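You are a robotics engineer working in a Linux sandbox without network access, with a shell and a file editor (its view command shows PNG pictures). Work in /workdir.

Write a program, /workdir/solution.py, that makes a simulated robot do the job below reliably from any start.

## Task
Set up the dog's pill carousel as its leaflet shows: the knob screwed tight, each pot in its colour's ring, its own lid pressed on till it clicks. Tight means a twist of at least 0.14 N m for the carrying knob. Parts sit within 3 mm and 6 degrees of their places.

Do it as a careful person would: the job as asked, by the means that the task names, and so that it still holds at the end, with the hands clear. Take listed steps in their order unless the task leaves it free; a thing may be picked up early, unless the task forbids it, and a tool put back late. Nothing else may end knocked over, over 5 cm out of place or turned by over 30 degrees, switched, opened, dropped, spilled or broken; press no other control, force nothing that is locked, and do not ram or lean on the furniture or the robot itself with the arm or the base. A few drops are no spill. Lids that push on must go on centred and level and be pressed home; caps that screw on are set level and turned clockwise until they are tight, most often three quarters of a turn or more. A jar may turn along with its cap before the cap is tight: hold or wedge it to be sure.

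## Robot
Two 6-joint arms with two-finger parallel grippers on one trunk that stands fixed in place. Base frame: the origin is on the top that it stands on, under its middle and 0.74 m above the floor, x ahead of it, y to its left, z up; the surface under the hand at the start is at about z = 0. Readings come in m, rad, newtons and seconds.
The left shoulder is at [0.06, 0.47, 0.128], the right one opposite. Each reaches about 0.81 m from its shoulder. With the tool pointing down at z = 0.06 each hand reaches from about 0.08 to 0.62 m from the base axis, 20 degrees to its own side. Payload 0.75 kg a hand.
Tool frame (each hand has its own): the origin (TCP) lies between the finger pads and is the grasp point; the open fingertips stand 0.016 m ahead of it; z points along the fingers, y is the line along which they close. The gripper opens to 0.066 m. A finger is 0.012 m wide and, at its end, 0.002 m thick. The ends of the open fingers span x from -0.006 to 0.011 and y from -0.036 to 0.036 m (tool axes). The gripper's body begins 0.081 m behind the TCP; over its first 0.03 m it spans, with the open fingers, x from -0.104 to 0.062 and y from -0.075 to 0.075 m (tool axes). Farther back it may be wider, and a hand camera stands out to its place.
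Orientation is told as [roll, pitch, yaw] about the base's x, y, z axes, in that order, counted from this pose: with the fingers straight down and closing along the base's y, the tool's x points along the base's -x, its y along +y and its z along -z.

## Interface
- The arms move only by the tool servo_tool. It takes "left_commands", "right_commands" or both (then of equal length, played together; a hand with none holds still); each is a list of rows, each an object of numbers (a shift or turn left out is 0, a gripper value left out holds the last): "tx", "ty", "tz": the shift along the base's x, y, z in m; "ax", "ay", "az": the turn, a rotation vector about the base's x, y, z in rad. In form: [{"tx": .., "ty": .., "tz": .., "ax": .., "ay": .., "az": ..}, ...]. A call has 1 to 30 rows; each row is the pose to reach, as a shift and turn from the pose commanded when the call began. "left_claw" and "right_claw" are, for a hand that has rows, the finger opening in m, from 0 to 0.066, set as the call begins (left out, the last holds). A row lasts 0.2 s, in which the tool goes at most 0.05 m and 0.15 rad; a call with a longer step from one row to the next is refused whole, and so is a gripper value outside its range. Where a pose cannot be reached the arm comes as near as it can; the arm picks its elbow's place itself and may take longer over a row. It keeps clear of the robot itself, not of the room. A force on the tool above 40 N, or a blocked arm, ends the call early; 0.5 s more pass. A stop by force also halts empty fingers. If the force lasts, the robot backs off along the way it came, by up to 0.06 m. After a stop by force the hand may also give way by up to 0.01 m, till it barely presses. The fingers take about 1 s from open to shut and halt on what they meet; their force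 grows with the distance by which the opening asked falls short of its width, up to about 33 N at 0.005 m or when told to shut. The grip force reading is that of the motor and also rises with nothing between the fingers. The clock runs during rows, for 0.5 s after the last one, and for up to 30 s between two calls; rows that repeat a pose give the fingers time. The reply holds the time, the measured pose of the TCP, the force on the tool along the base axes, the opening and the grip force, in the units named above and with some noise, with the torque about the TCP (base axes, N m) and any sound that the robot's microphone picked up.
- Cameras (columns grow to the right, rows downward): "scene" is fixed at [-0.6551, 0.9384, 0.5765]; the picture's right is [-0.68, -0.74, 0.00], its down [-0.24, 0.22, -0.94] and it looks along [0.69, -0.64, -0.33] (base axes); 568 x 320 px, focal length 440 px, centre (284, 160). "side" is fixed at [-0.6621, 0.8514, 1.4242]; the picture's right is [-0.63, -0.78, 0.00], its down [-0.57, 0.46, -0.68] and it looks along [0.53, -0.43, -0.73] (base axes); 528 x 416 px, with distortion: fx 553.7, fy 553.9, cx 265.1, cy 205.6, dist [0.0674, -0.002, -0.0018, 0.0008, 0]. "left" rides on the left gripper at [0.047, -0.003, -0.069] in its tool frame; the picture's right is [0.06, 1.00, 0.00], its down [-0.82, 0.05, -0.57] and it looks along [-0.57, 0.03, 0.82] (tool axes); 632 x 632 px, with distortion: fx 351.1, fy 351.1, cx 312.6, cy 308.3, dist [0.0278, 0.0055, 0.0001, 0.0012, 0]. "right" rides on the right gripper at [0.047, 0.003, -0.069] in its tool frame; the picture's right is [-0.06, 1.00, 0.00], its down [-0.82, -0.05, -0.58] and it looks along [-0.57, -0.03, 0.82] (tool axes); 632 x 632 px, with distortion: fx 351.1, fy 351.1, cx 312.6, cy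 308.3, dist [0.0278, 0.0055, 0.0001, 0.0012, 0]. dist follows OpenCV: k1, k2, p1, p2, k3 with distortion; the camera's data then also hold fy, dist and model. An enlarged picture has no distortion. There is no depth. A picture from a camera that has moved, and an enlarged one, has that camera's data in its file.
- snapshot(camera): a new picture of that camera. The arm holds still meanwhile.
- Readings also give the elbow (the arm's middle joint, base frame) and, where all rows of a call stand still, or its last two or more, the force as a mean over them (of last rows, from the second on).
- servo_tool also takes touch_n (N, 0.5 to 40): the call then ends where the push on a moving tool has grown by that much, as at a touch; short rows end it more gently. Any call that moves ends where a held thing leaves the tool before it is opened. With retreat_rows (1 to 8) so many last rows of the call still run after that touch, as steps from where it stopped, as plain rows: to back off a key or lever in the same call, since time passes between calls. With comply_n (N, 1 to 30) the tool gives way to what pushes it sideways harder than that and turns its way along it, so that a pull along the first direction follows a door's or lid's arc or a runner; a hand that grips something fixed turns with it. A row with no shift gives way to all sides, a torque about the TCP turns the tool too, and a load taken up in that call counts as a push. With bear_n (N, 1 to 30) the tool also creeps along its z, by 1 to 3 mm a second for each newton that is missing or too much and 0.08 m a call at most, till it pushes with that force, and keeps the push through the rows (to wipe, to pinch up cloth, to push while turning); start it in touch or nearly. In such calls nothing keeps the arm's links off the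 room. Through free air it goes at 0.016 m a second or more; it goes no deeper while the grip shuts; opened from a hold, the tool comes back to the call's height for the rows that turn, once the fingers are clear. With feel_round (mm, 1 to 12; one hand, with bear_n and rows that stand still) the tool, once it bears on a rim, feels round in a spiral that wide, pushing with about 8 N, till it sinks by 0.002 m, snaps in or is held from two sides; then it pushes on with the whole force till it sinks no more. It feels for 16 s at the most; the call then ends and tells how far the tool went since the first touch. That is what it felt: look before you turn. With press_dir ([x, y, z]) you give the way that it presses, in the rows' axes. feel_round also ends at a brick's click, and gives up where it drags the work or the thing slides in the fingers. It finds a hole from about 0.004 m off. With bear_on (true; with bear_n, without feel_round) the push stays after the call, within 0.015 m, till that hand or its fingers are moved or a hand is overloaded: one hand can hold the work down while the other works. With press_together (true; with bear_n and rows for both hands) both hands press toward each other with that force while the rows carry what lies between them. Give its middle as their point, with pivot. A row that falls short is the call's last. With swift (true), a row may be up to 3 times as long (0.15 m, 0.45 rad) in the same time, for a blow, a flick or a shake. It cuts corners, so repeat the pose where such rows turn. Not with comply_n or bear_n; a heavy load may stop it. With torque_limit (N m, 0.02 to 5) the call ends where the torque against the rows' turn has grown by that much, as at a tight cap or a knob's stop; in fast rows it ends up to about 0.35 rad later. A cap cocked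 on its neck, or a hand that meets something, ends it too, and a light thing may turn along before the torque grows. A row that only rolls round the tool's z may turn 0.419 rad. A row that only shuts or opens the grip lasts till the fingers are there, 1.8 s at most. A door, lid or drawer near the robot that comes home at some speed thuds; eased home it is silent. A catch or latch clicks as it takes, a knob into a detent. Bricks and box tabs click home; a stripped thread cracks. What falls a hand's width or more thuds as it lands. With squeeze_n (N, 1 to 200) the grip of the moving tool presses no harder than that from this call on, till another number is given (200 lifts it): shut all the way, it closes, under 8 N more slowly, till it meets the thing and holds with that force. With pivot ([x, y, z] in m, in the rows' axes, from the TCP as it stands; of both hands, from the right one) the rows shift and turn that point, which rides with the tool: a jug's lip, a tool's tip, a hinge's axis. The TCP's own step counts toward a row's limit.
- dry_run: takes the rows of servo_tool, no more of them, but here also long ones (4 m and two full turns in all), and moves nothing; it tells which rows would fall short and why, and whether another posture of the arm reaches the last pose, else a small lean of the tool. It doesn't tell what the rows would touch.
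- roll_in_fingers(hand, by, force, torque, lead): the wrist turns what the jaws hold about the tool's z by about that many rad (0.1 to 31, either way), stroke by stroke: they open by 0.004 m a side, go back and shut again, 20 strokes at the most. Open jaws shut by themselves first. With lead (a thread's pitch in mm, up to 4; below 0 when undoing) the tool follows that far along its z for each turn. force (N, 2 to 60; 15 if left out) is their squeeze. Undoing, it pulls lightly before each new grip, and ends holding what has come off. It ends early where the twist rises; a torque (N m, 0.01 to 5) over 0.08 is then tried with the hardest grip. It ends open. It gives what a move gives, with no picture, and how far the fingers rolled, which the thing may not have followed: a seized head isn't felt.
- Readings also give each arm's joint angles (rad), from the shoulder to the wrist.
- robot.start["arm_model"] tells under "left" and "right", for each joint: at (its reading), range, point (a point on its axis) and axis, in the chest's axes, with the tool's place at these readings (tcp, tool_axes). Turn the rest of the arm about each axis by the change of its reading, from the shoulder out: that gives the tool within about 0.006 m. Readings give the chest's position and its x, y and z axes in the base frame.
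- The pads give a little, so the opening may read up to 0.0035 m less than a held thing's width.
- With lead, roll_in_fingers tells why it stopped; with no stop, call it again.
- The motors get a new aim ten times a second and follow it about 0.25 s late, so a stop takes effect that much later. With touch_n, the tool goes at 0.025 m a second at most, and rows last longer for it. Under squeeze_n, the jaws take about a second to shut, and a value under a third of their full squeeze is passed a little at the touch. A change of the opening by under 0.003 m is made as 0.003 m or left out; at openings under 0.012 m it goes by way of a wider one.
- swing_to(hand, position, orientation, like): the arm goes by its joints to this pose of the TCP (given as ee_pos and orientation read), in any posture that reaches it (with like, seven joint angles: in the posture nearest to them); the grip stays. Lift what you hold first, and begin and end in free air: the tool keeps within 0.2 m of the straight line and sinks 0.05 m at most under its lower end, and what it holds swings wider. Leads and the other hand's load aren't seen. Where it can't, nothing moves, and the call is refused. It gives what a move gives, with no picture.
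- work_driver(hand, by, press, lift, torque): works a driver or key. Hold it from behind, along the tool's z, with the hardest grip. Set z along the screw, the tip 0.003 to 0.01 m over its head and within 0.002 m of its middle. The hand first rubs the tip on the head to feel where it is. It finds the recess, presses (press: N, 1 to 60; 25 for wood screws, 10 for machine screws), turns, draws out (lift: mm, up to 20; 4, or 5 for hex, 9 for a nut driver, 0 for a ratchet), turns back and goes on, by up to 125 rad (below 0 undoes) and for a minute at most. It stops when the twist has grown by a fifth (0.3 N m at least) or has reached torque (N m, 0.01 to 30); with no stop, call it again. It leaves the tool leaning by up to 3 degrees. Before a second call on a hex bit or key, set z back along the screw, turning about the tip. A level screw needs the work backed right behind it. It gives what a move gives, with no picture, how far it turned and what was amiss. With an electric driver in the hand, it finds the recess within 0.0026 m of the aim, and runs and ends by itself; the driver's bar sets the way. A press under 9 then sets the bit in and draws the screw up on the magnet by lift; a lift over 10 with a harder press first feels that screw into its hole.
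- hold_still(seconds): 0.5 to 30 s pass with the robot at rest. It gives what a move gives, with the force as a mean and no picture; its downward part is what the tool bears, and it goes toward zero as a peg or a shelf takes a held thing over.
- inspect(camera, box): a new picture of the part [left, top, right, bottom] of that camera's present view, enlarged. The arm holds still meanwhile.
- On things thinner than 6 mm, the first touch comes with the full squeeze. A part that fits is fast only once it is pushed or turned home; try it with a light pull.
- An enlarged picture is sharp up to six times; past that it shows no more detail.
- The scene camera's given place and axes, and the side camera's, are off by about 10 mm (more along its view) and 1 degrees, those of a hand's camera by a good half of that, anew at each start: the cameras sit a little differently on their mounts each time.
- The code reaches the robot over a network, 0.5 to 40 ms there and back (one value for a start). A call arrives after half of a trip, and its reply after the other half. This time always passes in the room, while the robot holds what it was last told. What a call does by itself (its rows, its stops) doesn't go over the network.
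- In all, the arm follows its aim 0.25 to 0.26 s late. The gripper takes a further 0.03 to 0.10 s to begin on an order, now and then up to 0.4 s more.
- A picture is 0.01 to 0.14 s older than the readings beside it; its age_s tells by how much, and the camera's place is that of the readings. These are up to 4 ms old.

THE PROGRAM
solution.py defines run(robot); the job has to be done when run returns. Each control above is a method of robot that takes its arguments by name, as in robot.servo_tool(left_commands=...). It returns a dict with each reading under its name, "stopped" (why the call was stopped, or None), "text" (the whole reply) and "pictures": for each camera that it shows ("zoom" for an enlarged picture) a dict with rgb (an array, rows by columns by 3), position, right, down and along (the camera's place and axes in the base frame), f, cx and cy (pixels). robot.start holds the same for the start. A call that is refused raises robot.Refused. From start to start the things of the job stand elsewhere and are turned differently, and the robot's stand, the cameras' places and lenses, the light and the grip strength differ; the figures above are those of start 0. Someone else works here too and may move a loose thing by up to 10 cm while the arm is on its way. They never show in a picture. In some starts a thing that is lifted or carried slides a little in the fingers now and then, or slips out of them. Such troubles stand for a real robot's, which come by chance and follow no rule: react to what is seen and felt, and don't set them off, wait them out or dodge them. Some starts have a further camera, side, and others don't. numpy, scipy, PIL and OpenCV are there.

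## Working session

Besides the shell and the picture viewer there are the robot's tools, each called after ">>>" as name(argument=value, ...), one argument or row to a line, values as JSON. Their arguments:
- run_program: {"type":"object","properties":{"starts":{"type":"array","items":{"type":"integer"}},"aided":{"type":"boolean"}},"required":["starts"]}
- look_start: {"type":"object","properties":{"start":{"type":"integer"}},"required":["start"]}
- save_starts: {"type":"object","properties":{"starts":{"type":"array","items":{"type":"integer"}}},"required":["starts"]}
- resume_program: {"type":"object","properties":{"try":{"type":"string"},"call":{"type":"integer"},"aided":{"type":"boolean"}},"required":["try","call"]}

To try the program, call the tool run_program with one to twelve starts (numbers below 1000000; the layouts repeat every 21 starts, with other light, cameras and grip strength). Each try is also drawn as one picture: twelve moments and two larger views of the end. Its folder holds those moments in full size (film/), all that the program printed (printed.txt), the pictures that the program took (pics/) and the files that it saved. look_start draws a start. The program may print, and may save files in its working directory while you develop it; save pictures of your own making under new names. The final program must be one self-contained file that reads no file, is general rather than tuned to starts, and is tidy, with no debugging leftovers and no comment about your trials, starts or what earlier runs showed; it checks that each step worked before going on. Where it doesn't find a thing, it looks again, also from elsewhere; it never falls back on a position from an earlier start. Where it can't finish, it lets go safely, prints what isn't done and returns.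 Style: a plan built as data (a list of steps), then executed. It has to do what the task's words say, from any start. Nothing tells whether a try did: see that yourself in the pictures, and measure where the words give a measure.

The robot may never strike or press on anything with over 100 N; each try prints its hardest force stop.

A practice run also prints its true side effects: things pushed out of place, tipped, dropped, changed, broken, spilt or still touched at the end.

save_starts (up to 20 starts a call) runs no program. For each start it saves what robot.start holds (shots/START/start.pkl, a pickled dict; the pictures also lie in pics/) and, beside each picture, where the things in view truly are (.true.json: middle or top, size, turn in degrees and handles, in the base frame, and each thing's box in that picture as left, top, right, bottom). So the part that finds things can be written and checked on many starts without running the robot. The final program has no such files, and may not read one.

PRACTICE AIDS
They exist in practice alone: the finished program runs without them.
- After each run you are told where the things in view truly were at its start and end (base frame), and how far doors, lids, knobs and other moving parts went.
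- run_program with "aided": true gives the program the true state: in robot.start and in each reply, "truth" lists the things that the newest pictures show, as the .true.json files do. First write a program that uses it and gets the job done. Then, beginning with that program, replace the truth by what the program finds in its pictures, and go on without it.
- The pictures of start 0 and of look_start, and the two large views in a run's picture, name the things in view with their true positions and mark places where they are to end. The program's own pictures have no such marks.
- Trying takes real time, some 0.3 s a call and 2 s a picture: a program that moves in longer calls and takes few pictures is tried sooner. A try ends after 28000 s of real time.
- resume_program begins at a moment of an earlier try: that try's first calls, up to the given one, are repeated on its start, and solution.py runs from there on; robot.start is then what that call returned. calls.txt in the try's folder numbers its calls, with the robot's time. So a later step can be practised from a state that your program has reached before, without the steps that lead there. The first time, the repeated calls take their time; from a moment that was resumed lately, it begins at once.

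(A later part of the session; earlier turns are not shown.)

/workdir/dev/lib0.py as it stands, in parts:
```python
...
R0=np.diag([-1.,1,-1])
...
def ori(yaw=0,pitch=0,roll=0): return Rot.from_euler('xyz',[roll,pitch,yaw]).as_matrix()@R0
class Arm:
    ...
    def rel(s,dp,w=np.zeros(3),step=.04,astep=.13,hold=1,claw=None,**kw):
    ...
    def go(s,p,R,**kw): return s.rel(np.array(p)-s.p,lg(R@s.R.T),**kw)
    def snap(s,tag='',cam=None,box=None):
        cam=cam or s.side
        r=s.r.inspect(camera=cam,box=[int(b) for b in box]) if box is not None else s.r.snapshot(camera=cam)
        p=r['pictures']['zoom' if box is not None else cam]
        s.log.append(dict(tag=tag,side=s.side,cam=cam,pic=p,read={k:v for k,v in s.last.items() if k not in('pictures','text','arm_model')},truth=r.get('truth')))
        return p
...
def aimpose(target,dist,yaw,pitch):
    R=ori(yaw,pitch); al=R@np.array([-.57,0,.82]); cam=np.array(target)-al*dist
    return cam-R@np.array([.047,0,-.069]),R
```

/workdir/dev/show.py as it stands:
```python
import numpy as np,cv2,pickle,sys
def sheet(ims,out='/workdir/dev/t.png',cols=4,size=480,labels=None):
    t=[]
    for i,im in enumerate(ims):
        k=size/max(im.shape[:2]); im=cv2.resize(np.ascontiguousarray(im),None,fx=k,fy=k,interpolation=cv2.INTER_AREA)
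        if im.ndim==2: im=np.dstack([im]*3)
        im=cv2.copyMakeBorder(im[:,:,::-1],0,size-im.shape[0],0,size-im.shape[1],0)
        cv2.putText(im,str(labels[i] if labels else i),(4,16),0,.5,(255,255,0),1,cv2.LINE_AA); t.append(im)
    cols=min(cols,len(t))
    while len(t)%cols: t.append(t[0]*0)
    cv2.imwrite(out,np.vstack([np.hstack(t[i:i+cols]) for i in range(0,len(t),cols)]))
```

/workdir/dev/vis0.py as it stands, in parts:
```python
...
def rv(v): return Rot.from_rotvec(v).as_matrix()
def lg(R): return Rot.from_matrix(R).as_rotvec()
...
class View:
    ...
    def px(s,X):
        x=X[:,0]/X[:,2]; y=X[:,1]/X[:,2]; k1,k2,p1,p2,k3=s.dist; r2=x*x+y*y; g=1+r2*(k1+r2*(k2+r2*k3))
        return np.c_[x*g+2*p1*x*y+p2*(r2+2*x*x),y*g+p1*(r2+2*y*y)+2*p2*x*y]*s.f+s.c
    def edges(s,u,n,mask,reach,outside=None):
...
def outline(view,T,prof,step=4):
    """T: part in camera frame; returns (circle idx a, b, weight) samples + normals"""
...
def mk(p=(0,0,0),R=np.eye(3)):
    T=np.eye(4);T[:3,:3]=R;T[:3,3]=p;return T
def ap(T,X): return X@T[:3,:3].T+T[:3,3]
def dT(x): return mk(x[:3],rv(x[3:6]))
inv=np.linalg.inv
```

View /workdir/dev/t.png

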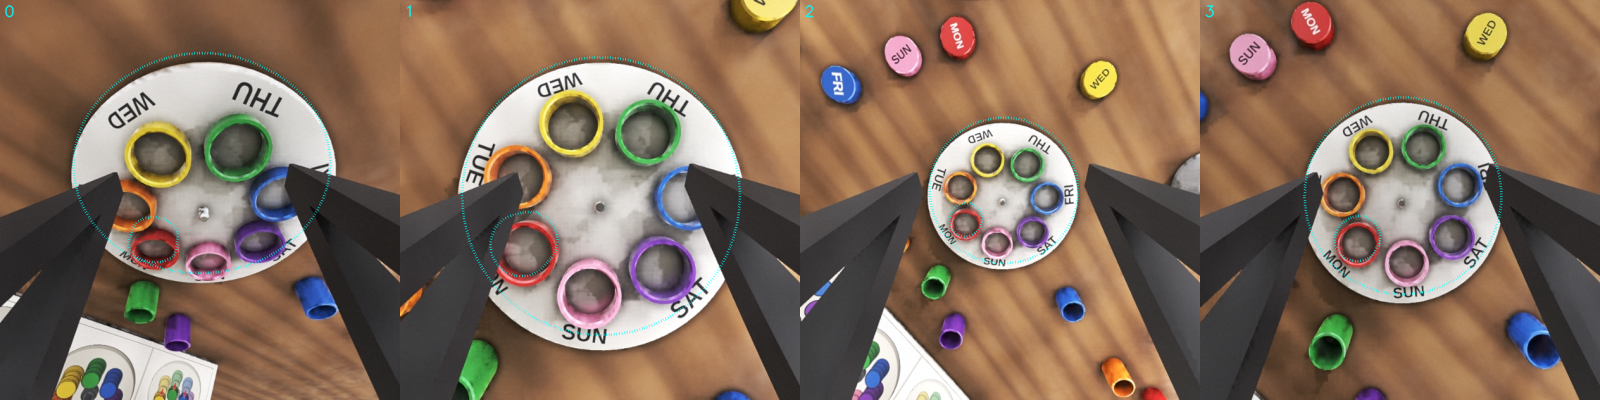

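```bash
cd /workdir/dev; cat > fitbase0.py <<'E'
from vis0 import *
from show import *
st,log=pickle.load(open('../runs/004_start0/log.pkl','rb'))
W=mk([.252,-.151,0],rv([0,0,np.radians(-93)]))
g=np.array([.062,.0215,.016,.032,.106,0.001,.001])
def ringT(k,g): a=np.pi/2-k*2*np.pi/7; return mk([g[0]*np.cos(a),g[0]*np.sin(a),0])
def bodies(g): return [(np.eye(4),[(0,.106-g[6]),(g[6],.106),(g[2]-g[5],.106),(g[2],.106-g[5])],7)]+[(ringT(k,g),[(g[2],g[1]),(g[3],g[1])],k) for k in range(7)]
idx=[i for i,l in enumerate(log) if l['tag']=='base']
V=[View(log[i]['pic']) for i in idx]; Ts=[inv(v.T)@W for v in V]
def meas(v,T,g,reach):
    out=[]
    for B,prof,c in bodies(g):
        o=outline(v,T@B,prof,3)
        if o is None: out.append(None); continue
        f,n=o; u=v.px(ap(T@B,f(prof))); e,ok=v.edges(u,n,v.m[c],reach,v.table if c==7 else v.m[7]); out.append((f,n,e,ok))
    return out
def res(v,T,g,M): return np.concatenate([((v.px(ap(T@B,m[0](prof)))-m[2])*m[1]).sum(1)[m[3]] for (B,prof,c),m in zip(bodies(g),M) if m])
for reach in(40,30,20,12,8,5):
    for i,v in enumerate(V):
        M=meas(v,Ts[i],g,reach); x=least_squares(lambda x:res(v,Ts[i]@dT(x),g,M),np.zeros(6),loss='cauchy',f_scale=reach/5,x_scale=[.001]*3+[.01]*3).x; Ts[i]=Ts[i]@dT(x)
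for reach in(8,5,3,3,2):
    Ms=[meas(v,T,g,reach) for v,T in zip(V,Ts)]
    def f(x): return np.concatenate([res(v,T@dT(x[7+6*i:13+6*i]),g+x[:7],M) for i,(v,T,M) in enumerate(zip(V,Ts,Ms))]+[x[:7]*100])
    s=least_squares(f,np.zeros(7+6*len(V)),loss='cauchy',f_scale=reach/5,x_scale=[.001]*7+([.001]*3+[.01]*3)*len(V),max_nfev=12); x=s.x; g=g+x[:7]; Ts=[T@dT(x[7+6*i:13+6*i]) for i,T in enumerate(Ts)]
    print((g*1000).round(2),np.median(np.abs(s.fun)))
ims=[]
for i,(v,T) in enumerate(zip(V,Ts)):
    true=W@inv(T); E=inv(v.T)@true; M=meas(v,T,g,2); r=res(v,T,g,M)
    print(i,len(r),np.median(np.abs(r)).round(2),'world dp',((true[:3,3]-v.T[:3,3])*1000).round(1),'cam dp',(E[:3,3]*1000).round(1),'world rot',np.degrees(lg(true[:3,:3]@v.T[:3,:3].T)).round(2),'cam rot',np.degrees(lg(E[:3,:3])).round(2),log[idx[i]]['read']['right_joint angles'])
    im=cv2.resize(v.rgb,None,fx=2,fy=2)
    for (B,prof,c),m in zip(bodies(g),M):
        for p,ok in zip(v.px(ap(T@B,m[0](prof))),m[3]): cv2.circle(im,tuple((p*2+1).astype(int)),1,(0,255,255) if ok else (255,0,0),-1)
    ims.append(im[100:1000,150:1100])
sheet([ims[2],ims[8]],size=800,cols=2)
E
time python3 fitbase0.py
```

```text
[ 61.03  21.72  14.59  26.77 106.     1.7    1.34] 0.17271543371414436
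[ 61.    21.79  14.57  26.64 106.     1.84   1.3 ] 0.14717735484236322
[ 61.    21.81  14.59  26.62 106.     1.86   1.31] 0.13119698276405112
[ 61.    21.81  14.59  26.65 106.     1.84   1.32] 0.12980559199611835
[ 61.    21.82  14.64  26.67 106.     1.85   1.36] 0.12732565083383904
0 508 0.1 world dp [ -0.6  -8.2 -10.3] cam dp [-5.2 -6.1 10.4] world rot [0.83 1.09 0.7 ] cam rot [ 0.21  1.36 -0.69] [0.976, 0.445, 0.0, 1.234, 0.117, 2.059, 0.195]
1 563 0.12 world dp [  0.1  -6.3 -12.1] cam dp [-4.5 -7.8 10.2] world rot [0.43 0.85 0.81] cam rot [ 0.33  1.1  -0.49] [1.023, 0.138, 0.0, 1.719, 0.059, 1.571, 0.215]
2 595 0.13 world dp [  1.3  -4.6 -13.1] cam dp [-4.3 -9.3  9.4] world rot [0.16 0.56 0.82] cam rot [ 0.31  0.88 -0.38] [1.077, -0.089, 0.0, 2.093, 0.002, 1.133, 0.272]
3 590 0.14 world dp [  0.2  -4.7 -12.3] cam dp [-4.6 -7.5  9.7] world rot [0.34 0.86 0.81] cam rot [ 0.8   0.85 -0.4 ] [1.183, -0.003, 0.0, 2.0, -0.003, 1.148, 0.988]
4 557 0.18 world dp [  2.7  -3.7 -13.7] cam dp [ -2.9 -10.8   9. ] world rot [0.11 0.07 0.78] cam rot [-0.11  0.51 -0.59] [0.909, -0.042, 0.0, 2.044, 0.003, 1.141, -0.698]
5 589 0.15 world dp [  4.8  -2.9 -13. ] cam dp [ -1.2 -10.1   9.9] world rot [0.14 0.   0.95] cam rot [-0.11  0.29 -0.91] [1.012, 0.105, 0.0, 1.834, -0.216, 1.243, -1.321]
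6 612 0.09 world dp [ -1.9  -2.5 -11.3] cam dp [-3.  -4.5 10.4] world rot [1.04 0.64 0.67] cam rot [ 1.13  0.66 -0.47] [1.047, 0.115, 0.0, 1.82, 0.22, 1.201, 1.576]
7 442 0.13 world dp [  2.4  -2.1 -14.4] cam dp [ -3.5 -11.5   8.6] world rot [-0.02  0.09  0.73] cam rot [ 0.09  0.61 -0.4 ] [1.049, -0.513, 0.0, 2.477, -0.01, 0.88, 0.049]
8 306 0.16 world dp [  3.6  -0.5 -13. ] cam dp [ -3.7 -11.5   6.1] world rot [-0.26 -0.2   0.46] cam rot [ 0.11  0.32 -0.45] [1.084, -0.4, 0.0, 2.758, -0.25, 0.188, 0.316]
9 422 0.13 world dp [  2.   -4.2 -13.9] cam dp [-4.1 -9.8 10.1] world rot [0.14 0.53 0.96] cam rot [ 0.2   0.96 -0.5 ] [1.042, -0.351, 0.0, 2.068, 0.0, 1.428, 0.042]
10 395 0.11 world dp [  0.9  -7.8 -12.3] cam dp [-5.  -8.2 11. ] world rot [0.57 0.88 0.96] cam rot [ 0.03  1.22 -0.72] [1.028, 0.141, 0.0, 1.368, 0.01, 2.037, 0.03]
11 613 0.16 world dp [  1.8  -4.6 -13. ] cam dp [-4.2 -9.7  9. ] world rot [0.11 0.41 0.8 ] cam rot [ 0.16  0.79 -0.42] [1.028, -0.028, 0.0, 2.091, 0.002, 1.072, 0.028]
12 615 0.1 world dp [  0.5  -8.4 -10.3] cam dp [-5.  -6.6 10.4] world rot [0.62 1.16 0.63] cam rot [ 0.14  1.31 -0.63] [1.026, 0.51, 0.0, 1.368, 0.016, 1.871, 0.021]
real	0m23.862s
user	0m28.349s
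sys	0m0.441s
```

View /workdir/dev/t.png

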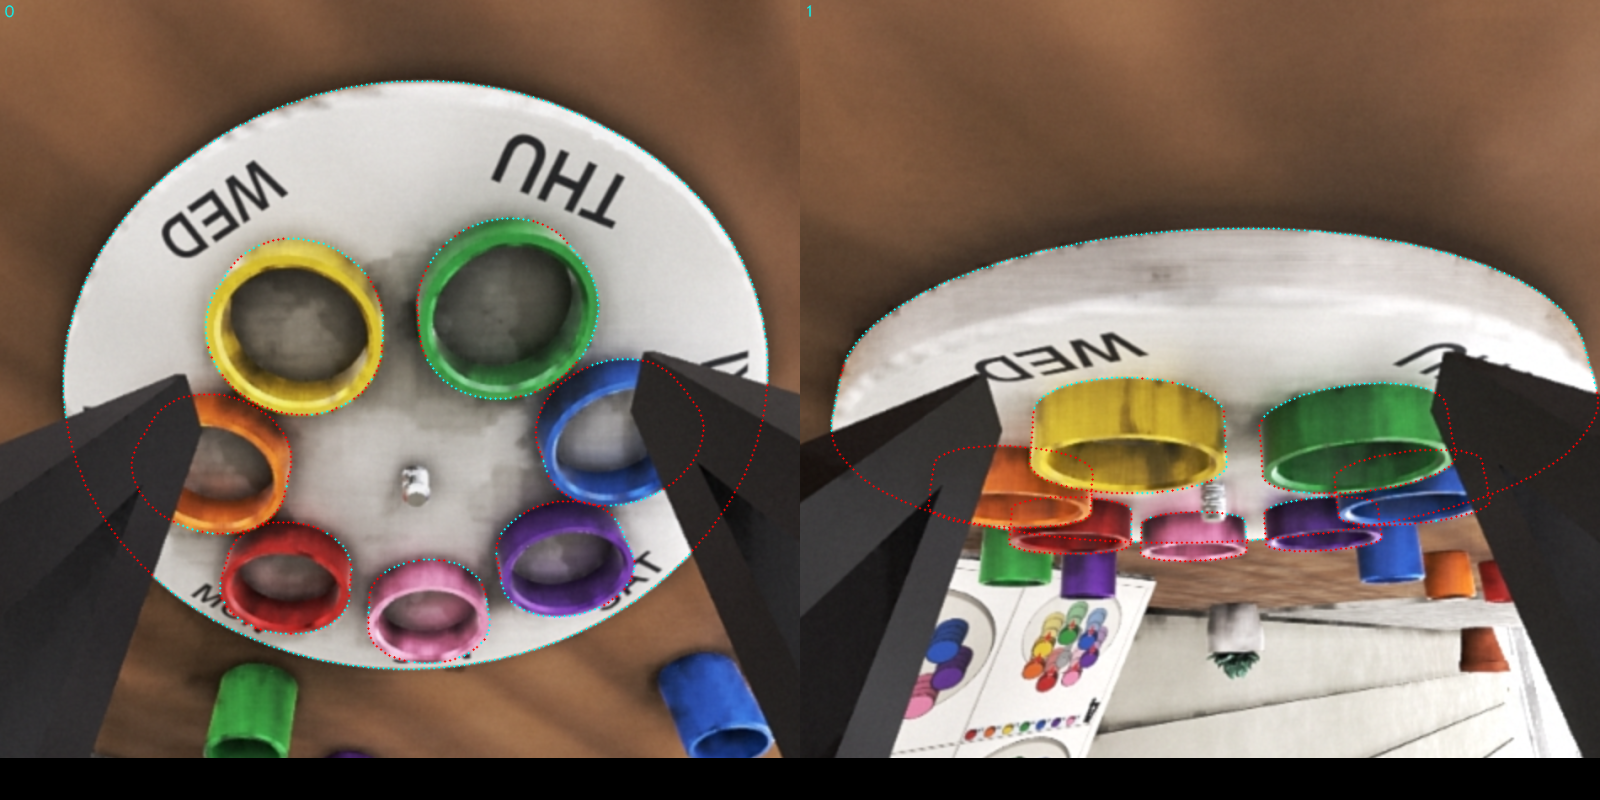

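```bash
cd /workdir; cat > dev/kin0.py <<'E'
import numpy as np
from scipy.spatial.transform import Rotation as Rot
def Rz(a): c,s=np.cos(a),np.sin(a); return np.array([[c,-s,0],[s,c,0],[0,0,1.]])
def Ry(a): c,s=np.cos(a),np.sin(a); return np.array([[c,0,s],[0,1,0],[-s,0,c]])
U=np.array([.05955,0,.3]); LF=.3; LT=.1997
def sh(side): return np.array([.06,.47 if side=='left' else -.47,.128])
def canon(side,q): return np.delete(q,2)*(np.array([-1,1,1,-1,1,-1]) if side=='left' else 1)
def fk(side,t,full=False):
    R1=Rz(t[0]);R2=R1@Ry(t[1]); e=sh(side)+R2@U; R3=R2@Ry(t[2]); w=e+R3[:,2]*LF; R4=R3@Rz(t[3]); R5=R4@Ry(t[4]); R6=R5@Rz(t[5]); p=w+R6[:,2]*LT
    if full: return p,R6,[sh(side),sh(side),e,w,w,w],[R1[:,2],R2[:,1],R3[:,1],R4[:,2],R5[:,1],R6[:,2]]
    return p,R6
LIM=np.array([[-3.05,3.05],[-1.81,1.22],[.035,3.1],[-3.05,3.05],[-1.83,2.19],[-3.05,3.05]])
def ik(side,p,R):
    w=np.array(p)-R[:,2]*LT-sh(side); t0=np.arctan2(w[1],w[0]); r=np.hypot(w[0],w[1]); d=np.linalg.norm(w); a=np.linalg.norm(U); b=np.arctan2(U[0],U[2])
    c=(d*d-a*a-LF*LF)/(2*a*LF)
    if abs(c)>1: return None
    e=np.arccos(c); t1=np.arctan2(r,w[2])-np.arctan2(LF*np.sin(e),a+LF*np.cos(e))-b; t2=e+b
    M=(Rz(t0)@Ry(t1+t2)).T@R
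    t=np.array([t0,t1,t2,np.arctan2(M[1,2],M[0,2]),np.arccos(np.clip(M[2,2],-1,1)),np.arctan2(M[2,1],-M[2,0])])
    return t if (t>LIM[:,0]).all() and (t<LIM[:,1]).all() else None
E
cd dev; python3 - <<'E'
from kin0 import *; from lib0 import *
st,log=pickle.load(open('../runs/004_start0/log.pkl','rb'))
for l in log[::4]:
    s=l['side'];r=l['read'];t=canon(s,np.array(r[s+'_joint angles']));p,R=fk(s,t);Rr=Rot.from_euler('xyz',r[s+'_orientation']).as_matrix()@R0
    T=np.c_[l['pic']['right'],l['pic']['down'],l['pic']['along']]
    print(s,((p-r[s+'_ee_pos'])*1000).round(1),np.degrees(lg(R@Rr.T)).round(2),(ik(s,r[s+'_ee_pos'],Rr)-t).round(3),(Rr.T@(l['pic']['position']-r[s+'_ee_pos'])*1000).round(2),lg(Rr.T@T).round(4))
E
cd ..; cat > solution.py <<'E'
import sys; sys.path.insert(0,'/workdir/dev')
from lib0 import *
from kin0 import *
def run(robot):
    log=[]; rng=np.random.default_rng(1)
    T=robot.start['truth']; b=np.array(T[0]['centre']); b[2]=.01
    arms={s:Arm(robot,s,log) for s in('left','right')}
    arms['left'].go([.3,.45,.25],ori())
    for side in('right','left'):
        A=arms[side]; n=0; az=np.arctan2(*(b-sh(side))[1::-1])
        for _ in range(20000):
            if n==22: break
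            p,R=aimpose(b+rng.normal(0,.025,3)*[1,1,0],rng.uniform(.17,.33),az+rng.uniform(-1.5,1.5),rng.uniform(-.5,.6)); R=R@rv([rng.normal(0,.1),0,0])
            t=ik(side,p,R)
            if t is None or t[2]<.45 or p[2]<.1 or abs(t[3])>1 or t[4]<.4 or t[4]>2 or p[0]>.38 or p[0]<.12: continue
            q0=A.q; A.go(p,R); A.snap('base'); log[-1]['q0']=q0; n+=1
            if n%8==0:
                for d in([0,.004,0],[0,-.004,0],[.004,0,0],[-.004,0,0]):
                    q0=A.q; A.rel(d); A.snap('base'); log[-1]['q0']=q0
        A.rel([0,0,.05]); A.go([.3,np.sign(sh(side)[1])*.45,.25],ori())
    pickle.dump((robot.start,log),open('log.pkl','wb'))
E
```

```text
right [-0.4  0.1  0.2] [0.02 0.1  0.13] [-0.001 -0.     0.001 -0.001 -0.001  0.002] [ 47.     3.45 -68.15] [-0.4687 -0.4966  1.5732]
right [-0.3 -0.4 -0.1] [-0.07 -0.06  0.1 ] [-0.001  0.001 -0.002  0.002  0.    -0.   ] [ 46.67   3.83 -68.28] [-0.4696 -0.4982  1.5735]
right [-0.2 -0.3 -0.2] [-0.05  0.04 -0.01] [-0.     0.    -0.001 -0.001 -0.001  0.   ] [ 47.41   3.65 -68.43] [-0.469  -0.497   1.5754]
right [-0.   0.   0.4] [ 0.02 -0.01  0.01] [-0.     0.     0.001  0.    -0.001  0.   ] [ 47.16   3.59 -68.36] [-0.4687 -0.4966  1.5736]
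right [-0.   0.3  0.3] [ 0.02 -0.01  0.07] [-0.001 -0.     0.001  0.    -0.001  0.001] [ 47.14   3.68 -68.3 ] [-0.4695 -0.4978  1.5734]
right [-0.2  0.2  0.5] [-0.1  -0.03  0.15] [-0.001  0.001 -0.     0.002 -0.001  0.001] [ 47.23   3.82 -68.52] [-0.4695 -0.4963  1.573 ]
right [-0.1 -0.1  0.4] [ 0.09 -0.05  0.05] [ 0.001  0.001 -0.001 -0.001  0.001  0.002] [ 48.     2.46 -68.54] [-0.4682 -0.4965  1.5749]
right [-0.2  0.5  0. ] [0.04 0.08 0.05] [-0.001 -0.     0.001 -0.001 -0.001  0.   ] [ 47.79   3.21 -68.24] [-0.4674 -0.4967  1.5747]
left [-0.1  0.2 -0.5] [ 0.08  0.02 -0.05] [ 0.    -0.001 -0.001 -0.001  0.    -0.   ] [ 46.88  -2.94 -68.54] [-0.4892 -0.4609  1.4587]
left [ 0.1 -0.1  0.1] [ 0.04 -0.08 -0.05] [ 0.001 -0.     0.    -0.004  0.     0.003] [ 46.64  -2.56 -68.29] [-0.491  -0.4599  1.4588]
```

>>> run_program(
  starts=[5,7,12,8],
  aided=true,
)

```text
start 5: the program ran to its end; ended at 124 s after 125 calls; force stops 0; side effects: none; picture: runs/005_start5/film.png
truly, at the start (base frame, m): pill carousel base middle [0.334, 0.019, 0.016], turned -90.0 degrees; day pot middle [0.228, 0.303, 0.017], turned -141.0 degrees; day pot middle [0.425, 0.373, 0.017], turned -45.0 degrees; day pot middle [0.428, 0.181, 0.017], turned -51.0 degrees; day pot middle [0.248, 0.206, 0.017], turned -59.0 degrees; day pot middle [0.122, 0.058, 0.017], turned 173.0 degrees; day pot middle [0.488, 0.053, 0.017], turned -137.0 degrees; day pot middle [0.474, 0.264, 0.017], turned 177.0 degrees; day lid middle [0.046, -0.163, 0.006], turned 8.0 degrees; day lid middle [0.54, -0.11, 0.006], turned -22.0 degrees; day lid middle [0.242, -0.156, 0.006], turned 61.0 degrees; day lid middle [0.354, -0.351, 0.006], turned -9.0 degrees; day lid middle [0.354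, -0.208, 0.006], turned -27.0 degrees; day lid middle [0.453, -0.152, 0.006], turned -69.0 degrees; day lid middle [0.17, -0.275, 0.006], turned 115.0 degrees; carrying knob middle [0.512, -0.362, 0.017], turned -168.0 degrees
truly, at the end (base frame, m): pill carousel base middle [0.334, 0.019, 0.016], turned -90.0 degrees; day pot middle [0.228, 0.303, 0.017], turned -141.0 degrees; day pot middle [0.425, 0.373, 0.017], turned -45.0 degrees; day pot middle [0.428, 0.181, 0.017], turned -51.0 degrees; day pot middle [0.248, 0.206, 0.017], turned -59.0 degrees; day pot middle [0.122, 0.058, 0.017], turned 173.0 degrees; day pot middle [0.488, 0.053, 0.017], turned -137.0 degrees; day pot middle [0.474, 0.264, 0.017], turned 177.0 degrees; day lid middle [0.046, -0.163, 0.006], turned 8.0 degrees; day lid middle [0.54, -0.11, 0.006], turned -22.0 degrees; day lid middle [0.242, -0.156, 0.006], turned 61.0 degrees; day lid middle [0.354, -0.351, 0.006], turned -9.0 degrees; day lid middle [0.354, -0.208, 0.006], turned -27.0 degrees; day lid middle [0.453, -0.152, 0.006], turned -69.0 degrees; day lid middle [0.17, -0.275, 0.006], turned 115.0 degrees; carrying knob middle [0.512, -0.362, 0.017], turned -168.0 degrees

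start 7: the program ran to its end; ended at 133 s after 125 calls; force stops 0; side effects: none; picture: runs/005_start7/film.png
truly, at the start (base frame, m): pill carousel base middle [0.253, -0.05, 0.016], turned -99.0 degrees; day pot middle [0.305, 0.16, 0.017], turned -10.0 degrees; day pot middle [0.427, 0.161, 0.017], turned -85.0 degrees; day pot middle [0.436, 0.002, 0.017], turned -126.0 degrees; day pot middle [0.289, 0.222, 0.017], turned -21.0 degrees; day pot middle [0.213, 0.126, 0.017], turned 130.0 degrees; day pot middle [0.189, 0.201, 0.017], turned -111.0 degrees; day pot middle [0.448, 0.074, 0.017], turned -23.0 degrees; day lid middle [0.318, -0.34, 0.006], turned -173.0 degrees; day lid middle [0.319, -0.426, 0.006], turned 44.0 degrees; day lid middle [0.091, -0.293, 0.006], turned 72.0 degrees; day lid middle [0.06, -0.165, 0.006], turned -101.0 degrees; day lid middle [0.279, -0.215, 0.006], turned 67.0 degrees; day lid middle [0.444, -0.155, 0.006], turned 113.0 degrees; day lid middle [0.233, -0.341, 0.006], turned 78.0 degrees; carrying knob middle [0.427, -0.331, 0.017], turned 151.0 degrees
truly, at the end (base frame, m): pill carousel base middle [0.253, -0.05, 0.016], turned -99.0 degrees; day pot middle [0.305, 0.16, 0.017], turned -10.0 degrees; day pot middle [0.427, 0.161, 0.017], turned -85.0 degrees; day pot middle [0.436, 0.002, 0.017], turned -126.0 degrees; day pot middle [0.289, 0.222, 0.017], turned -21.0 degrees; day pot middle [0.213, 0.126, 0.017], turned 130.0 degrees; day pot middle [0.189, 0.201, 0.017], turned -111.0 degrees; day pot middle [0.448, 0.074, 0.017], turned -23.0 degrees; day lid middle [0.318, -0.34, 0.006], turned -173.0 degrees; day lid middle [0.319, -0.426, 0.006], turned 44.0 degrees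; day lid middle [0.091, -0.293, 0.006], turned 72.0 degrees; day lid middle [0.06, -0.165, 0.006], turned -101.0 degrees; day lid middle [0.279, -0.215, 0.006], turned 67.0 degrees; day lid middle [0.444, -0.155, 0.006], turned 113.0 degrees; day lid middle [0.233, -0.341, 0.006], turned 78.0 degrees; carrying knob middle [0.427, -0.331, 0.017], turned 151.0 degrees

start 12: the program ran to its end; ended at 126 s after 125 calls; force stops 0; side effects: none; picture: runs/005_start12/film.png
truly, at the start (base frame, m): pill carousel base middle [0.283, -0.072, 0.016], turned -92.0 degrees; day pot middle [0.418, 0.314, 0.017], turned 180.0 degrees; day pot middle [0.221, 0.118, 0.017], turned 96.0 degrees; day pot middle [0.409, 0.088, 0.017], turned -167.0 degrees; day pot middle [0.453, 0.203, 0.017], turned 45.0 degrees; day pot middle [0.306, 0.081, 0.017], turned -173.0 degrees; day pot middle [0.265, 0.309, 0.017], turned -107.0 degrees; day pot middle [0.445, -0.091, 0.017], turned -139.0 degrees; day lid middle [0.406, -0.242, 0.006], turned -49.0 degrees; day lid middle [0.542, -0.308, 0.006], turned 50.0 degrees; day lid middle [0.486, -0.221, 0.006], turned 5.0 degrees; day lid middle [0.311, -0.328, 0.006], turned -112.0 degrees; day lid middle [0.491, 0.114, 0.006], turned -75.0 degrees; day lid middle [0.422, -0.392, 0.006], turned -27.0 degrees; day lid middle [0.38, -0.465, 0.006], turned 136.0 degrees; carrying knob middle [0.271, -0.43, 0.017], turned -43.0 degrees
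truly, at the end (base frame, m): pill carousel base middle [0.283, -0.072, 0.016], turned -92.0 degrees; day pot middle [0.418, 0.314, 0.017], turned 180.0 degrees; day pot middle [0.221, 0.118, 0.017], turned 96.0 degrees; day pot middle [0.409, 0.088, 0.017], turned -167.0 degrees; day pot middle [0.453, 0.203, 0.017], turned 45.0 degrees; day pot middle [0.306, 0.081, 0.017], turned -173.0 degrees; day pot middle [0.265, 0.309, 0.017], turned -107.0 degrees; day pot middle [0.445, -0.091, 0.017], turned -139.0 degrees; day lid middle [0.406, -0.242, 0.006], turned -49.0 degrees; day lid middle [0.542, -0.308, 0.006], turned 50.0 degrees; day lid middle [0.486, -0.221, 0.006], turned 5.0 degrees; day lid middle [0.311, -0.328, 0.006], turned -112.0 degrees; day lid middle [0.491, 0.114, 0.006], turned -75.0 degrees; day lid middle [0.422, -0.392, 0.006], turned -27.0 degrees; day lid middle [0.38, -0.465, 0.006], turned 136.0 degrees; carrying knob middle [0.271, -0.43, 0.017], turned -43.0 degrees

start 8: the program ran to its end; ended at 130 s after 125 calls; force stops 0; side effects: none; picture: runs/005_start8/film.png
truly, at the start (base frame, m): pill carousel base middle [0.225, -0.07, 0.016], turned -90.0 degrees; day pot middle [0.246, 0.268, 0.017], turned 138.0 degrees; day pot middle [0.146, 0.201, 0.017], turned 9.0 degrees; day pot middle [0.37, 0.183, 0.017], turned 137.0 degrees; day pot middle [0.1, 0.096, 0.017], turned -103.0 degrees; day pot middle [0.199, 0.107, 0.017], turned -123.0 degrees; day pot middle [0.333, 0.092, 0.017], turned 142.0 degrees; day pot middle [0.03, 0.203, 0.017], turned 75.0 degrees; day lid middle [0.291, -0.224, 0.006], turned 136.0 degrees; day lid middle [0.399, -0.351, 0.006], turned 27.0 degrees;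 day lid middle [-0.023, -0.228, 0.006], turned -38.0 degrees; day lid middle [0.167, -0.271, 0.006], turned -174.0 degrees; day lid middle [0.268, -0.36, 0.006], turned 5.0 degrees; day lid middle [0.344, -0.451, 0.006], turned -96.0 degrees; day lid middle [-0.011, -0.31, 0.006], turned 134.0 degrees; carrying knob middle [0.232, -0.437, 0.017], turned 7.0 degrees
truly, at the end (base frame, m): pill carousel base middle [0.225, -0.07, 0.016], turned -90.0 degrees; day pot middle [0.246, 0.268, 0.017], turned 138.0 degrees; day pot middle [0.146, 0.201, 0.017], turned 9.0 degrees; day pot middle [0.37, 0.183, 0.017], turned 137.0 degrees; day pot middle [0.1, 0.096, 0.017], turned -103.0 degrees; day pot middle [0.199, 0.107, 0.017], turned -123.0 degrees; day pot middle [0.333, 0.092, 0.017], turned 142.0 degrees; day pot middle [0.03, 0.203, 0.017], turned 75.0 degrees; day lid middle [0.291, -0.224, 0.006], turned 136.0 degrees; day lid middle [0.399, -0.351, 0.006], turned 27.0 degrees; day lid middle [-0.023, -0.228, 0.006], turned -38.0 degrees; day lid middle [0.167, -0.271, 0.006], turned -174.0 degrees; day lid middle [0.268, -0.36, 0.006], turned 5.0 degrees; day lid middle [0.344, -0.451, 0.006], turned -96.0 degrees; day lid middle [-0.011, -0.31, 0.006], turned 134.0 degrees; carrying knob middle [0.232, -0.437, 0.017], turned 7.0 degrees
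```

```bash
cd /workdir; ls runs; cat runs/*start{5,7,12,8}/printed.txt | cut -c1-200 | head
```

```text
003_start0
004_start0
005_start12
005_start5
005_start7
005_start8
```

```bash
cd /workdir/dev; cat >> vis0.py <<'E'
def fit(v,T,bodies,reaches,sig=np.array([.02,.02,.02,.1,.1,.1]),step=3):
    T0=T.copy()
    for reach in reaches:
        Xs=[];Ns=[];Es=[];tot=0
        for B,prof,c in bodies:
            o=outline(v,T@B,prof,step)
            if o is None: continue
            f,n=o; X=ap(B,f(prof)); u=v.px(ap(T,X)); e,ok=v.edges(u,n,v.m[c],reach,v.table if c>=7 else None); Xs.append(X[ok]);Ns.append(n[ok]);Es.append(e[ok]);tot+=len(ok)
        X,N,E=map(np.vstack,(Xs,Ns,Es))
        for it in range(6):
            Y=ap(T,X); r=((v.px(Y)-E)*N).sum(1); g=np.c_[N*v.f,-(N*v.f*Y[:,:2]).sum(1)/Y[:,2]]/Y[:,2:]@T[:3,:3]; J=np.c_[g,np.cross(X,g)]
            s=max(.3,reach/4); w=1/(1+(r/s)**2)/s**2/10; D=inv(T0)@T; x0=np.r_[D[:3,3],lg(D[:3,:3])]
            H=(J.T*w)@J; x=-np.linalg.solve(H+np.diag(sig**-2.),(J.T*w)@r+x0/sig**2); T=T@dT(x)
    return T,H,(np.abs(r)<1).sum(),tot,np.median(np.abs(r))
def ringT(k): a=np.pi/2-k*2*np.pi/7; return mk([.061*np.cos(a),.061*np.sin(a),0])
BASE=[(np.eye(4),[(0,.1047),(.0013,.106),(.0128,.106),(.0146,.1042)],7)]+[(ringT(k),[(.0146,.0218),(.0267,.0218)],k) for k in range(7)]
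def search(v,c,half=.2,d=.003):
    g=np.arange(-half,half,d); X=np.stack(np.meshgrid(g+c[0],g+c[1],[.021]),-1).reshape(-1,3); Y=ap(inv(v.T),X); u=v.px(Y); u[Y[:,2]<.02]=-9; u=u.reshape(len(g),len(g),2).astype(np.float32)
    k=np.arange(-8,9)*d; K=(np.hypot(*np.meshgrid(k,k))<.024).astype(np.float32); K/=K.sum()
    M=[np.pad(cv2.filter2D(cv2.remap(m,u[...,0],u[...,1],1),-1,K),25) for m in v.m[:7]]; best=(0,)
    for yaw in np.arange(0,2*np.pi,.06):
        S=0
        for k in range(7):
            o=np.round((rv([0,0,yaw])@ringT(k)[:3,3])/d).astype(int); S=S+M[k][25+o[1]:25+o[1]+len(g),25+o[0]:25+o[0]+len(g)]
        i,j=np.unravel_index(S.argmax(),S.shape)
        if S[i,j]>best[0]: best=(S[i,j],mk([c[0]+g[j],c[1]+g[i],0],rv([0,0,yaw])))
    return best
E
cat > poses0.py <<'E'
from vis0 import *
from kin0 import *
import pickle,sys
out={}
for s in(5,7,12,8):
    st,log=pickle.load(open(f'../runs/005_start{s}/log.pkl','rb')); b=st['truth'][0]; W=mk([*b['centre'][:2],0],rv([0,0,np.radians(b['yaw'])]))
    for l in log:
        v=View(l['pic']); sc,W0=search(v,b['centre'],.13); T,H,n,tot,med=fit(v,inv(v.T)@W0,BASE,(30,20,14,9,5,3,2,2))
        sd=l['side']; out.setdefault((s,sd),[]).append(dict(Tread=v.T,T=T,W=W,H=H,n=n,tot=tot,med=med,q=canon(sd,np.array(l['read'][sd+'_joint angles'])),q0=canon(sd,l['q0']),read=l['read']))
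pickle.dump(out,open('poses0.pkl','wb'))
for k,L in out.items():
    D=[];
    for l in L:
        true=l['W']@inv(l['T']); D.append(np.r_[(true[:3,3]-l['Tread'][:3,3])*1000,np.degrees(lg(true[:3,:3]@l['Tread'][:3,:3].T))])
    D=np.array(D); print(k,'frac',np.percentile([l['n']/l['tot'] for l in L],[0,10,50]).round(2),'med',np.median([l['med'] for l in L]).round(2),'mean',np.median(D,0).round(1),'sd',D.std(0).round(1))
E
time python3 poses0.py
```

```text
(5, 'right') frac [0.51 0.61 0.67] med 0.14 mean [ 7.6 -9.6 -3.8 -2.6  3.  -1.4] sd [2.5 1.2 1.3 0.7 0.6 0.9]
(5, 'left') frac [0.55 0.62 0.72] med 0.13 mean [  2.4 -12.8 -16.3  -0.2  -3.9  -5.2] sd [3.8 3.8 3.2 0.6 0.8 0.7]
(7, 'right') frac [0.47 0.61 0.69] med 0.12 mean [-5.9 -2.8  1.7  0.9  0.5 -1. ] sd [3.6 4.1 1.7 0.2 0.4 0.1]
(7, 'left') frac [0.53 0.6  0.66] med 0.14 mean [-2.2  1.  -7.1 -0.1  0.4  2.6] sd [1.8 0.9 0.9 0.6 0.2 0.4]
(12, 'right') frac [0.48 0.63 0.66] med 0.14 mean [-3.7 -1.1  0.4  2.7 -1.   0.8] sd [8.1 3.8 1.3 0.6 0.6 0.8]
(12, 'left') frac [0.53 0.59 0.66] med 0.14 mean [-4.2 -4.5 -1.3  1.1 -3.4 -0.9] sd [1.3 1.8 2.3 0.7 0.6 1. ]
(8, 'right') frac [0.42 0.57 0.66] med 0.11 mean [ 2.8 -6.7 -7.3 -0.5  1.9 -1.8] sd [2.3 2.  1.7 0.4 0.3 0.3]
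(8, 'left') frac [0.45 0.5  0.57] med 0.15 mean [ 1.5  4.9 -8.3  0.4  1.2  2.5] sd [1.2 2.1 1.3 0.3 0.3 0.3]
real	0m30.571s
user	0m29.091s
sys	0m0.418s
```

```bash
cd /workdir/dev; cat > model0.py <<'E'
from vis0 import *
from kin0 import *
import pickle,sys
out=pickle.load(open('poses0.pkl','rb'))
def grav(side,t):
    p,R,P,Ax=fk(side,t,True); e,w=P[2],P[3]
    ms=[(.8,sh(side)+(e-sh(side))*.7,1),(.3,e+(w-e)*.35,2),(.41,e+(w-e)*.8,3),(.12,w+R[:,2]*.05,4),(.6,w+R[:,2]*.11-R[:,0]*.012,5)]
    return np.array([sum(Ax[j]@np.cross(c-P[j],[0,0,-9.81*m]) for m,c,k in ms if k>=j) for j in range(6)])
for key,L in out.items():
  side=key[1]
  G=np.array([grav(side,l['q']) for l in L]); S=np.array([np.tanh((l['q']-l['q0'])/.004) for l in L]); F=[mk(*fk(side,l['q'])) for l in L]
  M=[inv(f)@l['Tread'] for f,l in zip(F,L)]
  for name,use in(('off+grav',(1,0,0,0)),('+sign g',(1,1,0,0)),('+dir',(1,0,1,0)),('+gain',(1,0,0,1))):
    def model(x):
        r=[]
        for l,g,s,m in zip(L,G,S,M):
            t=l['q']+x[:6]+use[0]*x[15:21]*g+use[1]*x[21:27]*np.tanh(g/.05)+use[2]*x[27:33]*s+use[3]*x[33:39]*(l['q']-np.mean([a['q'] for a in L],0))
            cam=mk(*fk(side,t))@m@dT(x[6:12]); W=l['W']@dT([x[12],x[13],0,0,0,x[14]]); D=inv(l['T'])@inv(cam)@W
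            r.append(np.r_[D[:3,3]*1000,np.degrees(lg(D[:3,:3]))])
        return np.array(r)
    pr=np.r_[[.05]*6,[.005]*3,[.015]*3,.0003,.0003,.005,[.02]*6,[.01]*6,[.01]*6,[.02]*6]
    s=least_squares(lambda x:np.r_[(model(x)/[.3,.3,.3,.1,.1,.1]).ravel(),x/pr],np.zeros(39),x_scale=pr,loss='soft_l1'); x=s.x
    print(key,name,'rms',np.sqrt((model(x)**2).mean(0)).round(2),end=' ')
    if name=='off+grav': print('\n    off',np.degrees(x[:6]).round(1),'mount',(x[6:9]*1000).round(1),np.degrees(x[9:12]).round(1),'comp deg/Nm',np.degrees(x[15:21]).round(2))
    else: print(np.degrees(x[{'+sign g':slice(21,27),'+dir':slice(27,33),'+gain':slice(33,39)}[name]]).round(2))
E
time python3 model0.py
```

```text
(5, 'right') off+grav rms [0.32 0.29 0.13 0.07 0.11 0.08] 
    off [-1.6  0.5 -0.   1.7  3.4  1. ] mount [ 1.2 -1.3  3.2] [-0.1 -0.2 -0.1] comp deg/Nm [ 0.   -0.02 -0.01  0.22  0.39  0.07]
(5, 'right') +sign g rms [0.31 0.27 0.12 0.07 0.11 0.09] [ 0.    0.02 -0.    0.04 -0.01  0.02]
(5, 'right') +dir rms [0.32 0.29 0.13 0.07 0.11 0.08] [-0.    0.   -0.    0.01  0.01 -0.02]
(5, 'right') +gain rms [0.28 0.28 0.19 0.07 0.09 0.08] [-0.22  0.13  0.21  0.91  0.36 -0.03]
(5, 'left') off+grav rms [0.36 0.3  0.39 0.13 0.13 0.05] 
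    off [-1.5  0.1  0.3  3.3 -2.3  3.6] mount [-1.7  2.1 13.1] [-0.7 -0.3  0.3] comp deg/Nm [0.   0.02 0.12 0.47 0.36 0.16]
(5, 'left') +sign g rms [0.36 0.28 0.4  0.13 0.13 0.06] [ 0.    0.    0.    0.04 -0.02  0.03]
(5, 'left') +dir rms [0.35 0.29 0.39 0.14 0.13 0.05] [ 0.   -0.01 -0.02 -0.   -0.   -0.  ]
(5, 'left') +gain rms [0.26 0.36 0.39 0.13 0.13 0.04] [-0.16 -0.14 -0.01  0.98 -0.01 -0.05]
(7, 'right') off+grav rms [0.21 0.22 0.22 0.1  0.07 0.07] 
    off [-0.   0.3 -0.9  0.9 -0.6  0.8] mount [ 0.5 -4.5 -6.9] [-0.4  0.4  0.3] comp deg/Nm [ 0.    0.01  0.3   0.6   0.2  -0.15]
(7, 'right') +sign g rms [0.22 0.19 0.22 0.1  0.07 0.07] [-0.    0.01 -0.03 -0.02 -0.03 -0.09]
(7, 'right') +dir rms [0.18 0.22 0.22 0.1  0.06 0.07] [-0.   -0.01 -0.02 -0.01 -0.02 -0.01]
(7, 'right') +gain rms [0.2  0.2  0.2  0.1  0.06 0.06] [ 0.06 -0.13  0.15  0.21  0.36 -0.03]
(7, 'left') off+grav rms [0.29 0.44 0.47 0.12 0.13 0.08] 
    off [ 0.2  0.6 -0.9 -1.  -0.2 -1.4] mount [ 1.8 -3.5  1.4] [-0.3  0.7  0.2] comp deg/Nm [-0.    0.    0.24  0.42  0.56 -0.59]
(7, 'left') +sign g rms [0.28 0.44 0.47 0.11 0.13 0.07] [ 0.    0.02 -0.03 -0.   -0.02 -0.3 ]
(7, 'left') +dir rms [0.27 0.41 0.48 0.11 0.12 0.07] [-0.02 -0.02 -0.03  0.02 -0.02 -0.02]
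(7, 'left') +gain rms [0.34 0.38 0.46 0.11 0.1  0.08] [ 0.18  0.56  0.17  0.89  0.31 -0.  ]
(12, 'right') off+grav rms [0.23 0.23 0.21 0.17 0.09 0.05] 
    off [ 1.5  0.1  0.1 -0.2 -3.1 -0.3] mount [-6.6 -0.5 -7.3] [-0.4  0.8  0.5] comp deg/Nm [0.   0.01 0.1  0.64 0.16 0.05]
(12, 'right') +sign g rms [0.23 0.23 0.22 0.16 0.09 0.06] [-0.    0.    0.01 -0.01 -0.02  0.04]
(12, 'right') +dir rms [0.23 0.22 0.2  0.16 0.09 0.06] [-0.    0.   -0.01  0.01 -0.02  0.02]
(12, 'right') +gain rms [0.18 0.24 0.19 0.15 0.08 0.05] [-0.07 -0.11  0.21  0.75  0.17 -0.02]
(12, 'left') off+grav rms [0.2  0.18 0.26 0.07 0.08 0.07] 
    off [-1.4  0.7  0.3  4.3 -0.4 -0.2] mount [-0.9  1.2 -3.8] [-0.5 -0.5 -0.4] comp deg/Nm [ 0.   -0.01 -0.07  0.34  0.36  0.12]
(12, 'left') +sign g rms [0.2  0.18 0.26 0.08 0.08 0.07] [-0.    0.03  0.02  0.02  0.02  0.03]
(12, 'left') +dir rms [0.18 0.19 0.26 0.08 0.07 0.06] [-0.    0.01  0.    0.01 -0.    0.01]
(12, 'left') +gain rms [0.18 0.19 0.26 0.07 0.06 0.06] [-0.25  0.59  0.24  1.    0.26 -0.02]
(8, 'right') off+grav rms [0.3  0.32 0.34 0.1  0.1  0.07] 
    off [-0.9  0.4 -1.2  1.8  0.7  0.9] mount [-5.  -3.5  3.5] [-0.2  0.1  0.1] comp deg/Nm [-0.    0.01  0.44  0.21 -0.01  0.15]
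(8, 'right') +sign g rms [0.31 0.31 0.34 0.1  0.1  0.07] [-0.    0.01 -0.05 -0.04 -0.01  0.13]
(8, 'right') +dir rms [0.29 0.33 0.34 0.1  0.1  0.07] [-0.01  0.   -0.   -0.02 -0.   -0.02]
(8, 'right') +gain rms [0.29 0.31 0.35 0.1  0.09 0.07] [ 0.14 -0.28  0.09  0.2   0.28 -0.05]
(8, 'left') off+grav rms [0.28 0.35 0.4  0.17 0.15 0.1 ] 
    off [ 0.5  0.   0.3 -0.7  0.9 -2.3] mount [-0.6 -6.   7.1] [ 0.1 -0.1 -0.3] comp deg/Nm [-0.   -0.01 -0.12  0.65  0.47 -0.62]
(8, 'left') +sign g rms [0.3  0.35 0.4  0.17 0.14 0.09] [ 0.    0.    0.01 -0.   -0.01 -0.32]
(8, 'left') +dir rms [0.26 0.33 0.42 0.15 0.14 0.11] [0.02 0.   0.01 0.01 0.02 0.01]
(8, 'left') +gain rms [0.26 0.37 0.38 0.17 0.14 0.09] [ 0.01 -0.38 -0.01 -0.49  0.05 -0.08]
real	1m56.106s
user	1m52.068s
sys	0m0.095s
```

```bash
cd /workdir/dev; cat > parts0.py <<'E'
from vis0 import *
from show import *
import pickle
out=pickle.load(open('poses0.pkl','rb'))
for key in[(5,'right'),(7,'left')]:
    L=out[key]
    for i in(8,9,10,11,20,21,22,23):
        print(key,((L[i]['Tread'][:3,3]-L[i-1]['Tread'][:3,3])*1000).round(1),np.degrees(lg(L[i]['Tread'][:3,:3]@L[i-1]['Tread'][:3,:3].T)).round(2),L[i]['read'][key[1]+'_contact_force'])
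st,log=pickle.load(open('../runs/004_start0/log.pkl','rb'))
def joint(idx,W,proff,g,c,fix,reaches=(60,40,20,10,5,3,3)):
    V=[View(log[i]['pic']) for i in idx]; Ts=[inv(v.T)@W for v in V]
    for i,v in enumerate(V):
        k=v.f[0]/351
        Ts[i]=fit(v,Ts[i],[(np.eye(4),p,c) for p in proff(g)],[int(r*k) for r in(60,40,30,20,10,5)]+[10,6],sig=np.array([.02,.02,.02,.02,.02,.02]))[0]
    for reach in (20,12,8,5,4):
        Ms=[]
        for v,T in zip(V,Ts):
            M=[]
            for p in proff(g):
                f,n=outline(v,T,p,4); e,ok=v.edges(v.px(ap(T,f(p))),n,v.m[c],reach,v.table); M.append((f,n,e,ok))
            Ms.append(M)
        def F(x):
            gg=g+x[:len(g)]; r=[x[:len(g)]*np.where(fix,1e6,100)]
            for i,(v,T,M) in enumerate(zip(V,Ts,Ms)):
                d=x[len(g)+6*i:len(g)+6*i+6]; r.append(d[3:]*10)
                for p,(f,n,e,ok) in zip(proff(gg),M): r.append(((v.px(ap(T@dT(d),f(p)))-e)*n).sum(1)[ok])
            return np.concatenate(r)
        s=least_squares(F,np.zeros(len(g)+6*len(V)),loss='cauchy',f_scale=reach/5,x_scale=[.001]*len(g)+([.001]*3+[.01]*3)*len(V),max_nfev=20); g=g+s.x[:len(g)]; Ts=[T@dT(s.x[len(g)+6*i:len(g)+6*i+6]) for i,T in enumerate(Ts)]
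    print((g*1000).round(2),np.median(np.abs(s.fun)).round(2),[ ((v.T@T)[:3,3]*1000).round(1) for v,T in zip(V,Ts)],[ (v.T@T)[:3,2].round(3) for v,T in zip(V,Ts)])
    for v,T in zip(V,Ts):
        im=v.rgb.copy()
        for p in proff(g):
            f,n=outline(v,T,p,8)
            for u in v.px(ap(T,f(p))): cv2.circle(im,tuple(u.round().astype(int)),1,(0,255,255),-1)
        ims.append(im)
ims=[]
joint([32,34,36],mk([.263,.2,.003]),lambda g:[[(0,g[0]-g[2]),(g[2],g[0]),(g[1]-g[3],g[0]),(g[1],g[0]-g[3])]],np.array([.018,.034,.0005,.001]),1,[1,0,0,0])
joint([28,30],mk([.34,-.397,0.008]),lambda g:[[(0,g[0]-g[2]),(g[2],g[0]),(g[1]-g[3],g[0]),(g[1],g[0]-g[3])]],np.array([.021,.0125,.0003,.001]),4,[1,0,0,0])
a=np.radians(-124); ax=np.array([np.cos(a),np.sin(a),-.035]); R=Rot.align_vectors([ax],[[0,0,1]])[0].as_matrix()
kp=lambda g:[[(0,g[0]-g[1]),(g[1],g[0]),(g[2],g[0]),(g[3],g[4])],[(g[3],g[5]),(g[6],g[5])],[(g[6],g[7]),(g[8],g[9]),(g[10],g[9]),(g[11],g[12])]]
joint([20,22,24,26],mk(np.array([.54,-.395,.025])-ax*.04,R),kp,np.array([.018,.0005,.01,.016,.009,.008,.058,.009,.063,.0158,.076,.079,.013]),8,[1,0,0,0,0,0,0,0,0,0,0,0,0])
sheet(ims,cols=5,size=360)
E
python3 parts0.py
```

```text
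(5, 'right') [2.1 3.8 0. ] [ 0.01  0.04 -0.25] [-4.3, -8.1, -2.6]
(5, 'right') [ 0.1 -0.1 -6.9] [-0.41  0.26 -0.17] [3.5, 6.1, 1.4]
(5, 'right') [-0.5 -0.7  1.4] [-0.08  0.09  0.07] [-3.5, -6.2, -1.8]
(5, 'right') [ 0.5  0.7 -2.3] [-0.    0.   -0.12] [4.4, 6.9, 1.5]
(5, 'right') [-1.2  0.7  0. ] [ 0.   -0.2   0.05] [-0.1, -0.5, 0.0]
(5, 'right') [-0.1 -0.4 -0.6] [-0.02  0.03  0.03] [1.3, 2.7, 0.0]
(5, 'right') [ 1.2 -0.5  0. ] [ 0.06 -0.02  0.04] [0.2, 2.5, 0.8]
(5, 'right') [-0.3  0.2 -0.1] [ 0.03 -0.01 -0.08] [2.4, 2.3, 0.0]
(7, 'left') [-1.   4.4  0.1] [ 0.01 -0.05  0.  ] [0.5, -3.9, 0.7]
(7, 'left') [-1.2 -0.6 -0.1] [-0.04 -0.03 -0.02] [0.4, 0.3, -0.5]
(7, 'left') [0.1 0.  0. ] [-0.   -0.02 -0.1 ] [-1.0, 0.7, -0.3]
(7, 'left') [0.  0.  0.2] [-0.02 -0.01 -0.  ] [0.1, 0.0, 0.0]
(7, 'left') [  1.2   0.  -10.4] [ 1.05  0.19 -0.46] [4.4, -9.2, 2.1]
(7, 'left') [-0.5  1.1  9.4] [-0.97 -0.23  0.41] [-2.3, 7.0, -2.0]
(7, 'left') [ 3.8 -1.2  1. ] [-0.09  0.04  0.03] [-2.9, 5.0, -0.4]
(7, 'left') [  0.5  -1.4 -10.4] [1.2  0.32 0.09] [-1.4, 1.7, -2.1]
[18.   33.59  0.78  2.84] 0.19 [array([255. , 201.9,  10.1]), array([256.6, 197.2,   6.8]), array([259.7, 202.9,   3.5])] [array([-0.016,  0.036,  0.999]), array([-0.002,  0.01 ,  1.   ]), array([0.005, 0.018, 1.   ])]
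[21.   12.25 -0.05  1.14] 0.1 [array([ 341.7, -395.9,   10.7]), array([ 337.7, -395.6,   11.5])] [array([-0.006,  0.009,  1.   ]), array([-0.015, -0.003,  1.   ])]
[18.    0.17  9.59 13.63 14.02  8.06 57.49  7.59 63.38 15.82 75.98 78.8
 12.96] 0.19 [array([ 563. , -360.7,   27.4]), array([ 560.3, -362.2,   27.4]), array([ 564.4, -363.5,   28. ]), array([ 565.9, -365.6,   25.9])] [array([-0.581, -0.813, -0.032]), array([-0.574, -0.818, -0.032]), array([-0.579, -0.815, -0.03 ]), array([-0.578, -0.815, -0.024])]
```

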